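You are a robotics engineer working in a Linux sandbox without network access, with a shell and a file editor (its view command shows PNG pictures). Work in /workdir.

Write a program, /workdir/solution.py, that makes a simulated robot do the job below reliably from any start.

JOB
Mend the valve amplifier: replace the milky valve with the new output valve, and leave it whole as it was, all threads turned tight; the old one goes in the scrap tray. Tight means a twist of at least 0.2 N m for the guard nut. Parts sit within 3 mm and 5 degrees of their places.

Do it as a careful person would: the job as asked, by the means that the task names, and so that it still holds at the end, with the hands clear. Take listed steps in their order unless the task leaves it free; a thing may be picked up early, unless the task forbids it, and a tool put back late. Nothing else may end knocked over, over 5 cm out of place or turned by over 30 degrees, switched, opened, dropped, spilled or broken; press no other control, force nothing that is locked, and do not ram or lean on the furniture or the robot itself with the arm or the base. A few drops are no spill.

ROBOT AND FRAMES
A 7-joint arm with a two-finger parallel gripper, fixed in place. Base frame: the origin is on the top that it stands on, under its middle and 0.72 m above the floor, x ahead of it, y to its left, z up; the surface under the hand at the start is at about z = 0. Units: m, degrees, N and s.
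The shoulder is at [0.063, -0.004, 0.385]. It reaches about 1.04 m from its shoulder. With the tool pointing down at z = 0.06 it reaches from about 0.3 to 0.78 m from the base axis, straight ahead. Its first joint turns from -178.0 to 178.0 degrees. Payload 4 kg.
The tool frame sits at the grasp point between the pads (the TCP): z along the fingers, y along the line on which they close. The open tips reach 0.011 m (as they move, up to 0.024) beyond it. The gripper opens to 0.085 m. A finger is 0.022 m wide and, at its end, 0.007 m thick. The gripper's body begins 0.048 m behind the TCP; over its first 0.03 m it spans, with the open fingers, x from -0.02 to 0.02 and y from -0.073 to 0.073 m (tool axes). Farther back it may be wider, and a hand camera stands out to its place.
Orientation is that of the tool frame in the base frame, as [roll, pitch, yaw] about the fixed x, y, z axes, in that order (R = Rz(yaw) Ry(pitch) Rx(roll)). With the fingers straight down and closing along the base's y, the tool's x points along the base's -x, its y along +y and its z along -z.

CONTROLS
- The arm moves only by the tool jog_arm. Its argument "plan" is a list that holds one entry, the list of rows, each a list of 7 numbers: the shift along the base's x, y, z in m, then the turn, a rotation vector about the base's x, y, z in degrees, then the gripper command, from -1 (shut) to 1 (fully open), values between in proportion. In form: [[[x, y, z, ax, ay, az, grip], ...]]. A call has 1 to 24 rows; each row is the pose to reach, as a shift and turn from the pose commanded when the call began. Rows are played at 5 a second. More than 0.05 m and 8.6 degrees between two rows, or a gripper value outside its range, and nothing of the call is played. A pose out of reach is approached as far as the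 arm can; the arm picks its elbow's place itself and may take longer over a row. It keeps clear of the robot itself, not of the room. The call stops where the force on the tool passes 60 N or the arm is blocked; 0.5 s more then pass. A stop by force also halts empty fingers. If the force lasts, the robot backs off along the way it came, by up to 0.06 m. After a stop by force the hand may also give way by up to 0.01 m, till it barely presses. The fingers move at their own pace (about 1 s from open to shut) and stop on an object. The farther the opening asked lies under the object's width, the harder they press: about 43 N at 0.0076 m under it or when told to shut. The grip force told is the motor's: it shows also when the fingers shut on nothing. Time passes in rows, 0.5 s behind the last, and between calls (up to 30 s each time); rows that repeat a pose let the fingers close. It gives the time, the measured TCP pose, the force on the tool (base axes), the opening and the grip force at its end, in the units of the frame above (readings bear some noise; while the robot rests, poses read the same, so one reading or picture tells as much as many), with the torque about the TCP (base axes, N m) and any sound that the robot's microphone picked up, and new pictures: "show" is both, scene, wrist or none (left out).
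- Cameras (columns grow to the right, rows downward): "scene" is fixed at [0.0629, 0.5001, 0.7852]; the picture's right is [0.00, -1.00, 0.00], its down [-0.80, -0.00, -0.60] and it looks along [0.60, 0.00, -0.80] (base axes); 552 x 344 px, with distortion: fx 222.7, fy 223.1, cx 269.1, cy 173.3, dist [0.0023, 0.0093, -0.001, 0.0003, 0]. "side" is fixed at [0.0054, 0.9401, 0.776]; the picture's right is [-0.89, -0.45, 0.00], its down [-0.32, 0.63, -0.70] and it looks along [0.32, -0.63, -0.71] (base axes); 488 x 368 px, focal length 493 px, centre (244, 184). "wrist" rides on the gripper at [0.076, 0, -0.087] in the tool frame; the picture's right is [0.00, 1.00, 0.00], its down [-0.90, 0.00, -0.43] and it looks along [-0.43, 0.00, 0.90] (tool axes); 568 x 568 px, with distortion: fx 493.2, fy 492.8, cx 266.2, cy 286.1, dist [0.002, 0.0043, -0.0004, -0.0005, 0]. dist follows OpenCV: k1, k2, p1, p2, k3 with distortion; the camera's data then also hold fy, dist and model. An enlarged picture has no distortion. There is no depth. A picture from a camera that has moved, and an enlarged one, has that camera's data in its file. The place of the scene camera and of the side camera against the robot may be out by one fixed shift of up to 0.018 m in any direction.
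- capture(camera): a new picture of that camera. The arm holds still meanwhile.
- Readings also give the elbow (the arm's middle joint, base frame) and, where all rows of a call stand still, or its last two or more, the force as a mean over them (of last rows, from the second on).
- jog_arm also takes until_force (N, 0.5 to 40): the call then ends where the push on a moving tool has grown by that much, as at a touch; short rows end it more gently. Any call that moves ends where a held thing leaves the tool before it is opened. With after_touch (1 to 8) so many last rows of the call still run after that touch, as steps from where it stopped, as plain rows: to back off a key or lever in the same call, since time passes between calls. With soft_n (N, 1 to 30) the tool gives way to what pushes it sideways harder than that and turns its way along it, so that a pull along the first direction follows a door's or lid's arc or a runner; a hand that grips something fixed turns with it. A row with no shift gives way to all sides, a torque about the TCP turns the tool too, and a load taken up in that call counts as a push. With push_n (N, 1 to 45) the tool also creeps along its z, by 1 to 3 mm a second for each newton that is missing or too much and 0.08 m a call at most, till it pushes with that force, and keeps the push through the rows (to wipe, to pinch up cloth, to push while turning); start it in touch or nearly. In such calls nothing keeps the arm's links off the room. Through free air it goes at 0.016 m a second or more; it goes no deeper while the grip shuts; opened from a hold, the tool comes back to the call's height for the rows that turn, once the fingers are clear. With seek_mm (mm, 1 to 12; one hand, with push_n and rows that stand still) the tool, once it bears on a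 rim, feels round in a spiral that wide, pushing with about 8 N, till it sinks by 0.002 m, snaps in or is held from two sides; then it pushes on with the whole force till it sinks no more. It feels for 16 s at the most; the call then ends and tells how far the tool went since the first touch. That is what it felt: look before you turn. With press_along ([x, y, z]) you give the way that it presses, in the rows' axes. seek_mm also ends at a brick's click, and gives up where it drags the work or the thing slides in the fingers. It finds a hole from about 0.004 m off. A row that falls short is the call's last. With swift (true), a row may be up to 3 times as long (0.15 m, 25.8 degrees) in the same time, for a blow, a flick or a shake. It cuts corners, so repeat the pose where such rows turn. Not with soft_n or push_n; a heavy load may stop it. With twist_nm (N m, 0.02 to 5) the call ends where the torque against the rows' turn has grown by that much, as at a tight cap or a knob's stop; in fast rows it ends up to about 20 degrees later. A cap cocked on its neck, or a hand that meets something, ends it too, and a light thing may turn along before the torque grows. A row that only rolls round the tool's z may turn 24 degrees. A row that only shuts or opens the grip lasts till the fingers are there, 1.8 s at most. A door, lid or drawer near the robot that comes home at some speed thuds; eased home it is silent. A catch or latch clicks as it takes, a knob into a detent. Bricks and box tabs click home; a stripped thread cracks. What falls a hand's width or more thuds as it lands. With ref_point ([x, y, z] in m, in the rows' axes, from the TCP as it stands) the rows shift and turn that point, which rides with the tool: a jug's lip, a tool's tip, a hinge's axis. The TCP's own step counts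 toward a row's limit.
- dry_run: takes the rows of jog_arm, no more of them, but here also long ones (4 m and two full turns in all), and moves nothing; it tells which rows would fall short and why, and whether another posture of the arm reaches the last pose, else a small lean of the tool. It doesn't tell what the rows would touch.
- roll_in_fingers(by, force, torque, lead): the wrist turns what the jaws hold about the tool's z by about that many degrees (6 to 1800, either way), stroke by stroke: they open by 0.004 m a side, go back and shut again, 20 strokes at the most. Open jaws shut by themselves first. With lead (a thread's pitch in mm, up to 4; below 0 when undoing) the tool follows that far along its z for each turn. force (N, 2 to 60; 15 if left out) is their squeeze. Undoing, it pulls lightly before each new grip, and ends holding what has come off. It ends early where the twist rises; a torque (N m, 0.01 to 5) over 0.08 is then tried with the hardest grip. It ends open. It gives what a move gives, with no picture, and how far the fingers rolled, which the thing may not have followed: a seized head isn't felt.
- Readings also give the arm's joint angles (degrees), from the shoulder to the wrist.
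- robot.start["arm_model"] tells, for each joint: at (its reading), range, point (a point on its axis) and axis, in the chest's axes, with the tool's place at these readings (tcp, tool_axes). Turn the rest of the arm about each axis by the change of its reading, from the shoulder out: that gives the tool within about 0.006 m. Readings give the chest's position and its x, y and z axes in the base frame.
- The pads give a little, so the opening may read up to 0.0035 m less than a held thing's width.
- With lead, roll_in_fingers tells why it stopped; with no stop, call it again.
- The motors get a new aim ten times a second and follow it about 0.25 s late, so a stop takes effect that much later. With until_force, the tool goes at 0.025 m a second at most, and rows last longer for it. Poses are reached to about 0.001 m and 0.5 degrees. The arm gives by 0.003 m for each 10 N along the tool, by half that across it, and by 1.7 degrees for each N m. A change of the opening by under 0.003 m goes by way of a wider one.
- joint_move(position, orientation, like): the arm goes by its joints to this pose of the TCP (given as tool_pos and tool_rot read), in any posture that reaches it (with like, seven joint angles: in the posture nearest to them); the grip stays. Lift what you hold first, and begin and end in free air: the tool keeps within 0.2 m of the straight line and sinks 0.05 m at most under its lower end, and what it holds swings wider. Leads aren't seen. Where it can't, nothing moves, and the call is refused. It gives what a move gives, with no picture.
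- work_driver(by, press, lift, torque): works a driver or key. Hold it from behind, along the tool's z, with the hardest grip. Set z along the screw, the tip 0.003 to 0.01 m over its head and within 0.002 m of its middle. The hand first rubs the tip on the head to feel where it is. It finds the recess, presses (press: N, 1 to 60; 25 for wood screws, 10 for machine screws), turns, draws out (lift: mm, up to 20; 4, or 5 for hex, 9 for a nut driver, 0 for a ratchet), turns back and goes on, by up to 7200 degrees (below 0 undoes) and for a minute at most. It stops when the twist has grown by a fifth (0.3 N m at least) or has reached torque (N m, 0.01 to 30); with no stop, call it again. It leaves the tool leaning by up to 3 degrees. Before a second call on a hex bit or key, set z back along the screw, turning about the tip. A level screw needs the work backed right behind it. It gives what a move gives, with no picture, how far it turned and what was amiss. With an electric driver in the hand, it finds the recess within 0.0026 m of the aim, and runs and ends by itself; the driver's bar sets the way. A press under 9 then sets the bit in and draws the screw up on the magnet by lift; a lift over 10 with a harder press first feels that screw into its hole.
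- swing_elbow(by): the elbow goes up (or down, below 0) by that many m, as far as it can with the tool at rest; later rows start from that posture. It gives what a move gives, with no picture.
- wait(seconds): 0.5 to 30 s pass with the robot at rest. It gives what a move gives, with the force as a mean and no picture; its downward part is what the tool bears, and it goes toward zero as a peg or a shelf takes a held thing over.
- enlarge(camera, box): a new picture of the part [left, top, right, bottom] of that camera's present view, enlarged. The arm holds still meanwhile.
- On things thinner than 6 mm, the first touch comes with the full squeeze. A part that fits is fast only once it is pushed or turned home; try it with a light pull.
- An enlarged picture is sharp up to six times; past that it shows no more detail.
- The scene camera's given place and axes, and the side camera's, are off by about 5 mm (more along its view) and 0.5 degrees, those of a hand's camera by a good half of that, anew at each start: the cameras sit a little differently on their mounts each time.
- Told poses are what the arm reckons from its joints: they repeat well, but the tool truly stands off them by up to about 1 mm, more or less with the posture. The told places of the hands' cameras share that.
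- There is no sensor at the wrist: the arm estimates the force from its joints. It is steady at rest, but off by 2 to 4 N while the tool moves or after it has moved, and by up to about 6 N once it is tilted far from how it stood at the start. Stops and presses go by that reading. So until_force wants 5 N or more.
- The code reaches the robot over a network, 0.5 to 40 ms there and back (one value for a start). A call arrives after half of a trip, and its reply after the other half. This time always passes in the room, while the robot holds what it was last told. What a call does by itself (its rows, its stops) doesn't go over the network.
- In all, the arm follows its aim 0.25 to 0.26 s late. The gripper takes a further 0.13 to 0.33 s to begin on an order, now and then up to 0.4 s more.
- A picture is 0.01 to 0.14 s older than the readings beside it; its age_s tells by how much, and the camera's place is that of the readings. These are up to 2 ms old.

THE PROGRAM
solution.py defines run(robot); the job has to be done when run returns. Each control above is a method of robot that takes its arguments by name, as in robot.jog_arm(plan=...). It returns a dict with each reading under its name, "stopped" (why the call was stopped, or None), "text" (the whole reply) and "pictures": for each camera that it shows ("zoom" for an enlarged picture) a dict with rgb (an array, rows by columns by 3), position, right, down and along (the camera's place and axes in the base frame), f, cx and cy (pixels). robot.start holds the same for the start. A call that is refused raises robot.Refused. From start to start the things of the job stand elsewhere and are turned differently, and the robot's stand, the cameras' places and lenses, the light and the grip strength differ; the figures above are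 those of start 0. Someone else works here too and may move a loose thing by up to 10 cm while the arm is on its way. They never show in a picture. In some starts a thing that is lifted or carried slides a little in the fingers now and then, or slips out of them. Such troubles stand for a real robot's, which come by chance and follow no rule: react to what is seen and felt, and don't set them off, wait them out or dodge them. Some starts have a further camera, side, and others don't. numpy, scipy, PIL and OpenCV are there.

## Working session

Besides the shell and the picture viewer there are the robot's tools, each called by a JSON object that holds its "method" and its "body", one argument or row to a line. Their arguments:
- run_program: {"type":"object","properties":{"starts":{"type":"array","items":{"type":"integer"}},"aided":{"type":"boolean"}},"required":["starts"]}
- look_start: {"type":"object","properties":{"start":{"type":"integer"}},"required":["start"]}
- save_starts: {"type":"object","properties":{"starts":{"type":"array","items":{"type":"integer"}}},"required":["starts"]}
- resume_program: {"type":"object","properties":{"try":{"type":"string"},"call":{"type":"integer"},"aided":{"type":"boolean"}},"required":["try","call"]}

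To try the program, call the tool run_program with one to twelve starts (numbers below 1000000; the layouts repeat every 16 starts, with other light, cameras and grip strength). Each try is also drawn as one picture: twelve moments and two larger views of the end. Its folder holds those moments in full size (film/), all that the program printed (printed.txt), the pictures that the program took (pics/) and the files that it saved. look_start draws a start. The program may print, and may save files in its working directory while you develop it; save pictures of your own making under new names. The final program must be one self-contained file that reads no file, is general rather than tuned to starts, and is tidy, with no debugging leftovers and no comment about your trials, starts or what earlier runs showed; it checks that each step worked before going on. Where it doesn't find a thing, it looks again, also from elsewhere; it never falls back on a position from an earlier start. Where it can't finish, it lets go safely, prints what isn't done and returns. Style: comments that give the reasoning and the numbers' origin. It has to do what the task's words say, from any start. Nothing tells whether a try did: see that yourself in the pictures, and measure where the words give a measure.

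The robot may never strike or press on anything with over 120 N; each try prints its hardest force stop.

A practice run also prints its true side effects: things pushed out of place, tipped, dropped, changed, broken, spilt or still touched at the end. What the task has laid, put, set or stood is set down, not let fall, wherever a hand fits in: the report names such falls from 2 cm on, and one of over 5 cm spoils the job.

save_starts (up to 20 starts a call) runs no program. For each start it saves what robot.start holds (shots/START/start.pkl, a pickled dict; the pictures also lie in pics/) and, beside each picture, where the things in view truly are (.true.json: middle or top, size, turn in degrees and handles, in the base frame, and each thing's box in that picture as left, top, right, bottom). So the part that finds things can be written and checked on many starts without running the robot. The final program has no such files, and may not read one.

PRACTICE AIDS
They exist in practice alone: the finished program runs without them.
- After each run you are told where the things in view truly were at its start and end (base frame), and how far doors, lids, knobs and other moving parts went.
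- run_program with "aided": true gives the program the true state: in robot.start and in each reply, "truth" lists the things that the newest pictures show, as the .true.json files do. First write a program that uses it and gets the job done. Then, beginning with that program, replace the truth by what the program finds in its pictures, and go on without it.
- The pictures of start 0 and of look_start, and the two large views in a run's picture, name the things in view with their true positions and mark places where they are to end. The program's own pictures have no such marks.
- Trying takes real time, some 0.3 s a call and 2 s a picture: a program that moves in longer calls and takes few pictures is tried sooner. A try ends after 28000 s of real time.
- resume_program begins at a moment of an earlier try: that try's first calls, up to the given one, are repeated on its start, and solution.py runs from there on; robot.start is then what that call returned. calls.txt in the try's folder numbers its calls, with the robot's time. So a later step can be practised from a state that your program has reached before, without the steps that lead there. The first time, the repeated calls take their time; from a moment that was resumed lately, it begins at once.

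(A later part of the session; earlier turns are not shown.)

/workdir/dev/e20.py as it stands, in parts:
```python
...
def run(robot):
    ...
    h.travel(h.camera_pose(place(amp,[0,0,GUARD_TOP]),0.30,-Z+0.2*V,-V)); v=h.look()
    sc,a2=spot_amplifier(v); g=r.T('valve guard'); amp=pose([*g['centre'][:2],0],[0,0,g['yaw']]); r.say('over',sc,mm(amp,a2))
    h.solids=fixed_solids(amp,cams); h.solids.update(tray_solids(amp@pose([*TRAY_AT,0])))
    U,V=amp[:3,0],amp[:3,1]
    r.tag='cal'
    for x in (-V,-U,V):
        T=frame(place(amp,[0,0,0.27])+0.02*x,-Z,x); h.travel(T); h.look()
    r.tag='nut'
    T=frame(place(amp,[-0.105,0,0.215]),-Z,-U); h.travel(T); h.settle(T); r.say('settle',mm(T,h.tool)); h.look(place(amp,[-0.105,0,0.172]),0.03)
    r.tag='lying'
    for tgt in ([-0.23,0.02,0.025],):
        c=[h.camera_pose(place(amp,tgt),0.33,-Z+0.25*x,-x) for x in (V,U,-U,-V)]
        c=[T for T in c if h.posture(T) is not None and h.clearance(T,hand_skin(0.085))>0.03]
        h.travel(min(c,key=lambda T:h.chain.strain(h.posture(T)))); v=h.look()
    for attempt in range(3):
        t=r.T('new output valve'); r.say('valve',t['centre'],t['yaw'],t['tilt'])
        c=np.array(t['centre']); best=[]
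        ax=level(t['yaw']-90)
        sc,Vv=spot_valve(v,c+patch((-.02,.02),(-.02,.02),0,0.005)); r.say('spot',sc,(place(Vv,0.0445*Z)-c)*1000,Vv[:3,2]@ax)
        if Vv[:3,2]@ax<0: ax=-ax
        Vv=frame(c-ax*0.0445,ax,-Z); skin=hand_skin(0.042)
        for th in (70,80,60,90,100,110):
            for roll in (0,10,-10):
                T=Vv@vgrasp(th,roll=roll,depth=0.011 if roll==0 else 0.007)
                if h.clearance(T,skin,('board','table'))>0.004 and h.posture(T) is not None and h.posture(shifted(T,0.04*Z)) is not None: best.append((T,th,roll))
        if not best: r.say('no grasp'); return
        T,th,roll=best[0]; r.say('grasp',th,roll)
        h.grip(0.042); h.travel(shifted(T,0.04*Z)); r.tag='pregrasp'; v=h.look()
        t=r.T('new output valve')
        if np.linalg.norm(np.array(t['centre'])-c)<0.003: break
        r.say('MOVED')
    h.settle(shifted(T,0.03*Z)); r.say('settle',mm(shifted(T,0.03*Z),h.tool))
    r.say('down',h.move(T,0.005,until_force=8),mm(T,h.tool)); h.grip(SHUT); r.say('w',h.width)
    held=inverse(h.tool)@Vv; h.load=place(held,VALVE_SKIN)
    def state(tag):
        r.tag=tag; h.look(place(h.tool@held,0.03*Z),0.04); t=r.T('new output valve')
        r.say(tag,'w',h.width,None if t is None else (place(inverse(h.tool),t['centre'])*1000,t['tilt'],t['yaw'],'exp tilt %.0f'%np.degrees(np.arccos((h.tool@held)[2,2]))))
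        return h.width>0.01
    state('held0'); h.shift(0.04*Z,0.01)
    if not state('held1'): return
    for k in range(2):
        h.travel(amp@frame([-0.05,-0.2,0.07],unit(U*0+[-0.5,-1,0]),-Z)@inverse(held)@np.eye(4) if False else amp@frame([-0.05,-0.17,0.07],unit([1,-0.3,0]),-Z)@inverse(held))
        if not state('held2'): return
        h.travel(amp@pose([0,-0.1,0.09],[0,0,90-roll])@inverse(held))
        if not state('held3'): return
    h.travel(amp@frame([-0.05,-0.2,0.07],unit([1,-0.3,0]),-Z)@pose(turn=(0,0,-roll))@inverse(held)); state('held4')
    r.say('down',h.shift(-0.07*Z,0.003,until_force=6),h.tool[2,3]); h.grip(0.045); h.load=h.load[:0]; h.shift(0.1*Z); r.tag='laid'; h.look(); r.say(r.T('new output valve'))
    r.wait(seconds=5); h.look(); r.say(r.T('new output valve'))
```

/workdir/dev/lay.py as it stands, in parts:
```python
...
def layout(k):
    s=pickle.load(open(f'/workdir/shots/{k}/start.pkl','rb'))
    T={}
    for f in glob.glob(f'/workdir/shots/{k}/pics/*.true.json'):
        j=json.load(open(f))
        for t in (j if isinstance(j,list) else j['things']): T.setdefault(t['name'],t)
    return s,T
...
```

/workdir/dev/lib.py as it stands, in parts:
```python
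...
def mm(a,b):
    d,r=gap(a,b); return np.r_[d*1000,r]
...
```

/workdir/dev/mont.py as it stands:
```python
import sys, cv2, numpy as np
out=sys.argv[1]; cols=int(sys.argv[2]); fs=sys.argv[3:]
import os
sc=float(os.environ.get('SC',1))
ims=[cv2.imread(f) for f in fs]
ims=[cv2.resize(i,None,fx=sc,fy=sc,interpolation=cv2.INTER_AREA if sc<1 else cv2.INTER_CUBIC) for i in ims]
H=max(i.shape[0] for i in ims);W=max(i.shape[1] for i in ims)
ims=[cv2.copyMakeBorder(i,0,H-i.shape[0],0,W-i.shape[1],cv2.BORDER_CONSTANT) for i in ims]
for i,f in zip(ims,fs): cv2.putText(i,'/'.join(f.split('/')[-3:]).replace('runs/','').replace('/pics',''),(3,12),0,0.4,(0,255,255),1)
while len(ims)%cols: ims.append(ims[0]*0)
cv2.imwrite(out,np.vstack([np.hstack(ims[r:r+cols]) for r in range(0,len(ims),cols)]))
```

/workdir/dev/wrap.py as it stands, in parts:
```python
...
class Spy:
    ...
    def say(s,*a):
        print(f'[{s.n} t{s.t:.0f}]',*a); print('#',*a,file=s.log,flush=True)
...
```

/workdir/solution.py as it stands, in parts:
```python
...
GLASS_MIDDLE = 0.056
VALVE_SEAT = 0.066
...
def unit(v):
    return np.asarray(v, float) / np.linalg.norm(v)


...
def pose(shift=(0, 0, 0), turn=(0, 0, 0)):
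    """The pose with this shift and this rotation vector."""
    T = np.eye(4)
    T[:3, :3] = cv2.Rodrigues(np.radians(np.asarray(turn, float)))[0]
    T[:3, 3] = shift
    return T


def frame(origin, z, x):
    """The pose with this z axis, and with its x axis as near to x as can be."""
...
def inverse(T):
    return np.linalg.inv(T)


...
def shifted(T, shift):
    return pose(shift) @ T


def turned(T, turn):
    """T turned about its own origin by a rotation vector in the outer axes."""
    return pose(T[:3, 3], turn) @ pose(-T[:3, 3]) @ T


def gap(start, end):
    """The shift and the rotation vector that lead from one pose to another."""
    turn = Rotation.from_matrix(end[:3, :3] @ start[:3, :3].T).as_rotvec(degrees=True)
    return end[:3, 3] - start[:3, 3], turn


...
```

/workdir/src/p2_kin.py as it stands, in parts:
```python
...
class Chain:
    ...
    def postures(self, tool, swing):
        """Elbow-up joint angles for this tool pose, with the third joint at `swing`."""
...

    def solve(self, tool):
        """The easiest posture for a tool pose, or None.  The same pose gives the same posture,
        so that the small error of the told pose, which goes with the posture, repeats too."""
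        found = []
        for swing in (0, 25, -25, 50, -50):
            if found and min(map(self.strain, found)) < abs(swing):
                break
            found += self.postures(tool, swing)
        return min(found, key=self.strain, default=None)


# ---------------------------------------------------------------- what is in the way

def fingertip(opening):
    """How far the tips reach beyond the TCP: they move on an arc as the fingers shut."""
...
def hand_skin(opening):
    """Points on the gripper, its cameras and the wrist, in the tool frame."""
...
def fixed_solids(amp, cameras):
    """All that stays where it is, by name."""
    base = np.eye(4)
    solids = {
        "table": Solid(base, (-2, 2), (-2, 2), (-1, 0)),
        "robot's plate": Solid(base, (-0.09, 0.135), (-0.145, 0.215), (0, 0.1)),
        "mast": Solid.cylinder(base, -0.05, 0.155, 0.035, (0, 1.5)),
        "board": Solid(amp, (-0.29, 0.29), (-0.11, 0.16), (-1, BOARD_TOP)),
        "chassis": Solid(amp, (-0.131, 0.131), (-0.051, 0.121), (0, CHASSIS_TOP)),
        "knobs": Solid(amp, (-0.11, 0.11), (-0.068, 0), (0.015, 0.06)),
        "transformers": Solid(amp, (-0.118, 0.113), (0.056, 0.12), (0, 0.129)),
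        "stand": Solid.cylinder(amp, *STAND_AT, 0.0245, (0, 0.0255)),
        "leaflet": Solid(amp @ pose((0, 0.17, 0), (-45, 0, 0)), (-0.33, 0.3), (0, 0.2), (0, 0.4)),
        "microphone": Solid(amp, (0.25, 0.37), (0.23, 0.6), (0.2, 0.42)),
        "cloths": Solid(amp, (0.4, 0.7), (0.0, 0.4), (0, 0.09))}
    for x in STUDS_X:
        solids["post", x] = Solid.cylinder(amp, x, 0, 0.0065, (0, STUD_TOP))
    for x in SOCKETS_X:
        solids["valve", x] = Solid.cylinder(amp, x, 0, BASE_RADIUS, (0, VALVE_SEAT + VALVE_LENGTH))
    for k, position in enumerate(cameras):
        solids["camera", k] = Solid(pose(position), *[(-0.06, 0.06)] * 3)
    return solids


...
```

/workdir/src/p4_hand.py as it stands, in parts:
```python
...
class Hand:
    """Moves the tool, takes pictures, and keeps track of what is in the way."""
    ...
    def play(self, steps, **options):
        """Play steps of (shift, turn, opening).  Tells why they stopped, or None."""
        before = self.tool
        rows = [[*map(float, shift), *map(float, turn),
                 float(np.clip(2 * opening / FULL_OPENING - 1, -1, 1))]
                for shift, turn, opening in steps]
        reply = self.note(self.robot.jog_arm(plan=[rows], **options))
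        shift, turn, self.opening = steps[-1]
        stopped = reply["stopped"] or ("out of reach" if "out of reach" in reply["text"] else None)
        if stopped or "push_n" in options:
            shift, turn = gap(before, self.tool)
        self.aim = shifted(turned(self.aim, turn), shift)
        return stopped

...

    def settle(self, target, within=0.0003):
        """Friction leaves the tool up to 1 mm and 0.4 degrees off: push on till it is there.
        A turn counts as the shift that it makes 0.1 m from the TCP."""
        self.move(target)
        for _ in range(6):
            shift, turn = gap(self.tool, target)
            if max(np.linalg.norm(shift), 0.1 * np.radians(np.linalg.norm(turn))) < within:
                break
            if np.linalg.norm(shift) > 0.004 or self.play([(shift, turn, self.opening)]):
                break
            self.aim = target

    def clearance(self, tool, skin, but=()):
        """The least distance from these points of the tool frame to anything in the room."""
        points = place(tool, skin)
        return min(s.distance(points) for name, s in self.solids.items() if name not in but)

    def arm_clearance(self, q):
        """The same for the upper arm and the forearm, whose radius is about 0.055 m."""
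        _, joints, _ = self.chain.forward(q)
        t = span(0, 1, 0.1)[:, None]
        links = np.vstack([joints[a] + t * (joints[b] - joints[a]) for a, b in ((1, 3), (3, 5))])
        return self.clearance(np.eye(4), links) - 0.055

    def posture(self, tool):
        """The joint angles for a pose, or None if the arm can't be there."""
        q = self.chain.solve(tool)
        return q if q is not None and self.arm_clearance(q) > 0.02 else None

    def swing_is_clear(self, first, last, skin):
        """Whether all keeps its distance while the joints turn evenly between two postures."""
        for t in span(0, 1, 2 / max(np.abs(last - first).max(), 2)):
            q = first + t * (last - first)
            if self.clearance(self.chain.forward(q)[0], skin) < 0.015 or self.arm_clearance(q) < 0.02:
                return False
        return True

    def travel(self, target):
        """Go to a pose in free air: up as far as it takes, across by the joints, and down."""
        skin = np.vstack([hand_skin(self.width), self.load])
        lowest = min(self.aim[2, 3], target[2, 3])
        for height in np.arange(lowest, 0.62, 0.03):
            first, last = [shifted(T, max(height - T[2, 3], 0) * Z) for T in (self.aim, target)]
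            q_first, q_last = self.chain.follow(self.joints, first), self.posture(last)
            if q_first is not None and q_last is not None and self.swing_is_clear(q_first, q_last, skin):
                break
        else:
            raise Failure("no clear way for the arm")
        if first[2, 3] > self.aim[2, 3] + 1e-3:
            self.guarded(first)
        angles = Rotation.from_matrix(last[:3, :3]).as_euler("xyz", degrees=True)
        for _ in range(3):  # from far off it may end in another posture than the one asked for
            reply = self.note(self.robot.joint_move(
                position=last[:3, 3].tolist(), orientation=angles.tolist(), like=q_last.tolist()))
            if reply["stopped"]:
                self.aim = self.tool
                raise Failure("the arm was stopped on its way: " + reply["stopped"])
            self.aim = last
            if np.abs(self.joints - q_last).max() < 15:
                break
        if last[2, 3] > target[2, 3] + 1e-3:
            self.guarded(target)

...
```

View /workdir/runs/014_start0/film.png

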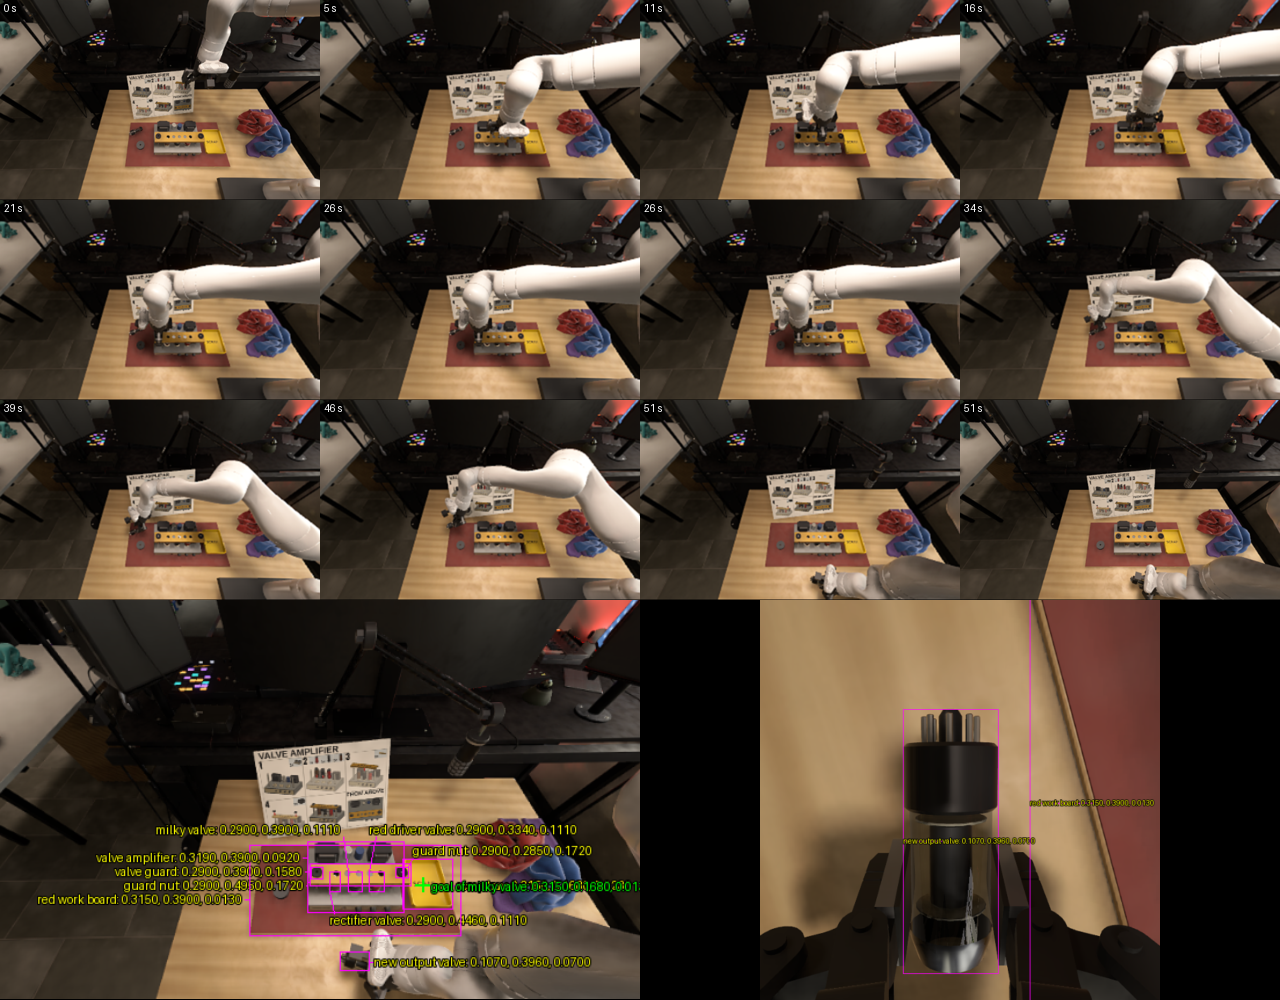

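```bash
cd /workdir; SC=0.8 python3 dev/mont.py /tmp/m.png 4 $(for k in 0 1 4 6 8 12 15 2; do ls shots/$k/pics/*side.png; done)
```

```text
(no output)
```

View /tmp/m.png

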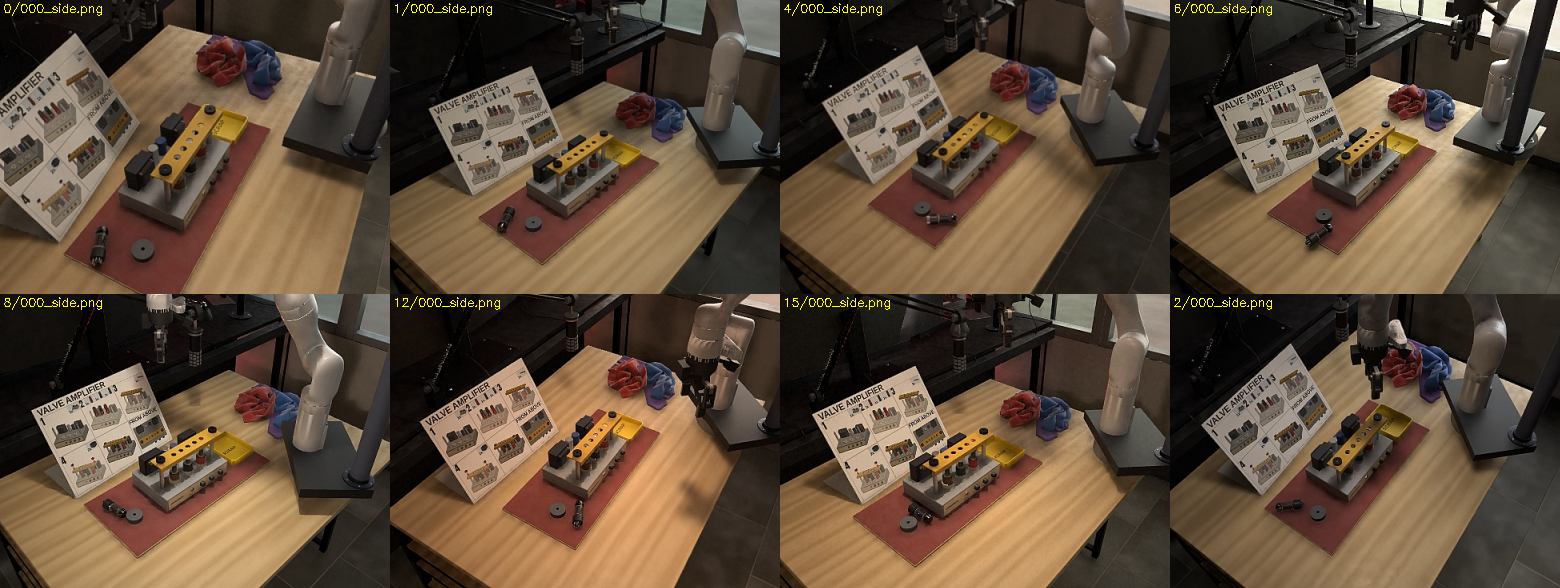

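```bash
cd /workdir; python3 - <<'E'
s=open('src/p2_kin.py').read()
a=s.index("\n    def solve(self, tool):"); b=s.index("\n\n# ---------------------------------------------------------------- what is in the way")
s=s[:a]+s[b:]
s=s.replace("*[(-0.06, 0.06)] * 3","*[(-0.03, 0.03)] * 3").replace("-0.05, 0.155, 0.035","-0.05, 0.155, 0.028")
open('src/p2_kin.py','w').write(s)
s=open('src/p4_hand.py').read()
a=s.index("    def settle("); b=s.index("    def clearance(")
s=s[:a]+s[b:]
a=s.index("    def posture("); b=s.index("    def swing_is_clear(")
s=s[:a]+'''    def posture(self, tool):
        """The strain and the joint angles of the easiest clear posture for a pose, or (inf, None).

        The same pose gives the same posture, so the error of the told pose, which goes with
        the posture, repeats too.
        """
        best = (np.inf, None)
        for swing in (0, 25, -25, 50, -50, 75, -75):
            if best[0] < abs(swing):
                break
            for q in self.chain.postures(tool, swing):
                room = self.arm_clearance(q)
                strain = self.chain.strain(q) + 2000 * max(0, 0.06 - room)
                if room > 0.025 and strain < best[0]:
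                    best = (strain, q)
        return best

'''+s[b:]
s=s.replace("self.posture(last)\n","self.posture(last)[1]\n")
s=s.replace("self.arm_clearance(q) < 0.02:","self.arm_clearance(q) < 0.015:")
s=s.replace('''        before = self.tool
''','')
s=s.replace('''        if stopped or "push_n" in options:
            shift, turn = gap(before, self.tool)
        self.aim = shifted(turned(self.aim, turn), shift)
''','''        if stopped and "until_force" in options and shift.any():
            # The command stays on the rows' line, as far along it as the tool got.
            share = gap(self.aim, self.tool)[0] @ shift / (shift @ shift)
            self.aim = shifted(turned(self.aim, share * turn), share * shift)
        elif stopped or "push_n" in options:
            self.aim = self.tool
        else:
            self.aim = shifted(turned(self.aim, turn), shift)
''')
open('src/p4_hand.py','w').write(s)
s=open('dev/e20.py').read()
s=s.replace("h.settle(T); r.say('settle',mm(T,h.tool)); ","").replace("    h.settle(shifted(T,0.03*Z)); r.say('settle',mm(shifted(T,0.03*Z),h.tool))\n","")
s=s.replace("h.posture(T) is not None","h.posture(T)[1] is not None").replace("h.posture(shifted(T,0.04*Z)) is not None","h.posture(shifted(T,0.04*Z))[1] is not None").replace("h.chain.strain(h.posture(T))","h.posture(T)[0]")
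s=s.replace("h.travel(amp@pose([0,-0.1,0.09],[0,0,90-roll])@inverse(held))","h.travel(min((amp@pose([0,0,0.2],[0,0,a-roll])@inverse(held) for a in (75,90,105,120)),key=lambda T:h.posture(T)[0]))")
s=s.replace("amp@frame([-0.05,-0.2,0.07],unit(U*0+[-0.5,-1,0]),-Z)@inverse(held)@np.eye(4) if False else amp@frame([-0.05,-0.17,0.07],unit([1,-0.3,0]),-Z)@inverse(held)","amp@frame([-0.15,-0.17,0.07],unit([1,0,0]),-Z)@inverse(held)").replace("amp@frame([-0.05,-0.2,0.07],unit([1,-0.3,0]),-Z)","amp@frame([-0.15,-0.2,0.07],unit([1,0,0]),-Z)")
open('dev/e20.py','w').write(s)
E
cat > dev/feas.py <<'E'
exec(open('/workdir/dev/lib.py').read())
class Fake:
    def __init__(s,start): s.start=start
def vgrasp(theta,along=GLASS_MIDDLE,roll=0,depth=0.011):
    s,c=np.sin(np.radians(theta)),np.cos(np.radians(theta))
    off=0.024*s+0.011*abs(c)-depth
    return pose(turn=(0,0,roll))@frame(along*Z-off*X+off*c/s*Z, s*X-c*Z, -s*Z-c*X)
for k in range(16):
    s,T=layout(k); h=Hand(Fake(s)); g=T['valve guard']; amp=pose([*g['centre'][:2],0],[0,0,g['yaw']])
    h.solids=fixed_solids(amp,[s['pictures']['scene']['position']]); o=f'{k}'
    for th in (55,70,85):
        o+=' |'
        for az in (75,90,105,120):
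            tool=amp@pose([0,0,VALVE_SEAT],[0,0,az])@vgrasp(th); st,q=h.posture(tool)
            o+=' %.0f/%.0f/%.0f'%(st,q[2] if q is not None else 0,1000*h.clearance(tool,hand_skin(0.04),[('valve',0.0)]))
    print(o)
E
python3 dev/feas.py; cat src/p[1-4]*.py dev/wrap.py dev/e20.py > solution.py
```

```text
0 | 47/-25/0 51/-25/5 94/-25/0 inf/0/-7 | 80/-25/1 77/-25/5 91/-25/1 182/-25/-8 | 150/-25/3 152/-25/5 inf/0/3 inf/0/-8
1 | 16/0/0 20/0/5 26/0/0 42/0/-7 | 18/0/1 21/0/5 27/0/1 35/0/-8 | 38/25/3 23/0/5 27/0/3 32/0/-8
2 | 17/0/0 22/0/5 61/0/0 138/-25/-7 | 18/0/1 22/0/5 42/0/1 86/0/-8 | 22/0/3 22/0/5 26/0/3 inf/0/-8
3 | 18/0/0 23/0/5 30/0/0 84/0/-7 | 19/0/1 24/0/5 30/0/1 75/0/-8 | 29/0/3 24/0/5 29/0/3 51/0/-8
4 | 19/0/0 24/0/5 67/0/0 142/-25/-7 | 19/0/1 24/0/5 52/0/1 89/0/-8 | 20/0/3 24/0/5 29/0/3 116/0/-8
5 | 19/0/0 24/0/5 67/0/0 142/-25/-7 | 19/0/1 24/0/5 52/0/1 89/0/-8 | 20/0/3 24/0/5 29/0/3 116/0/-8
6 | 47/-25/0 50/-25/5 55/-25/0 74/-25/-7 | 105/-25/1 81/-25/5 70/-25/1 83/-25/-8 | inf/0/3 149/-25/5 149/-25/3 inf/0/-8
7 | 47/-25/0 51/-25/5 94/-25/0 inf/0/-7 | 79/-25/1 77/-25/5 91/-25/1 182/-25/-8 | 150/-25/3 152/-25/5 inf/0/3 inf/0/-8
8 | 18/0/0 40/0/5 90/0/0 inf/0/-7 | 18/0/1 22/0/5 72/0/1 inf/0/-8 | 18/0/3 21/0/5 inf/0/3 inf/0/-8
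9 | 17/0/0 22/0/5 61/0/0 138/-25/-7 | 18/0/1 22/0/5 42/0/1 87/0/-8 | 22/0/3 22/0/5 26/0/3 inf/0/-8
10 | 48/-25/0 50/-25/5 55/-25/0 74/-25/-7 | 106/-25/1 81/-25/5 70/-25/1 83/-25/-8 | inf/0/3 149/-25/5 149/-25/3 inf/0/-8
11 | 16/0/0 21/0/5 27/0/0 80/0/-7 | 18/0/1 22/0/5 27/0/1 68/0/-8 | 38/25/3 22/0/5 26/0/3 71/0/-8
12 | 18/0/0 23/0/5 30/0/0 84/0/-7 | 19/0/1 24/0/5 30/0/1 75/0/-8 | 29/0/3 24/0/5 29/0/3 51/0/-8
13 | 18/0/0 40/0/5 90/0/0 inf/0/-7 | 18/0/1 22/0/5 72/0/1 inf/0/-8 | 18/0/3 21/0/5 inf/0/3 inf/0/-8
14 | 20/0/0 47/0/5 92/0/0 inf/0/-7 | 20/0/1 25/0/5 77/0/1 inf/0/-8 | 20/0/3 24/0/5 104/0/3 inf/0/-8
15 | 17/0/0 21/0/5 28/0/0 46/0/-7 | 19/0/1 23/0/5 29/0/1 42/0/-8 | 39/25/3 24/0/5 29/0/3 35/0/-8
```

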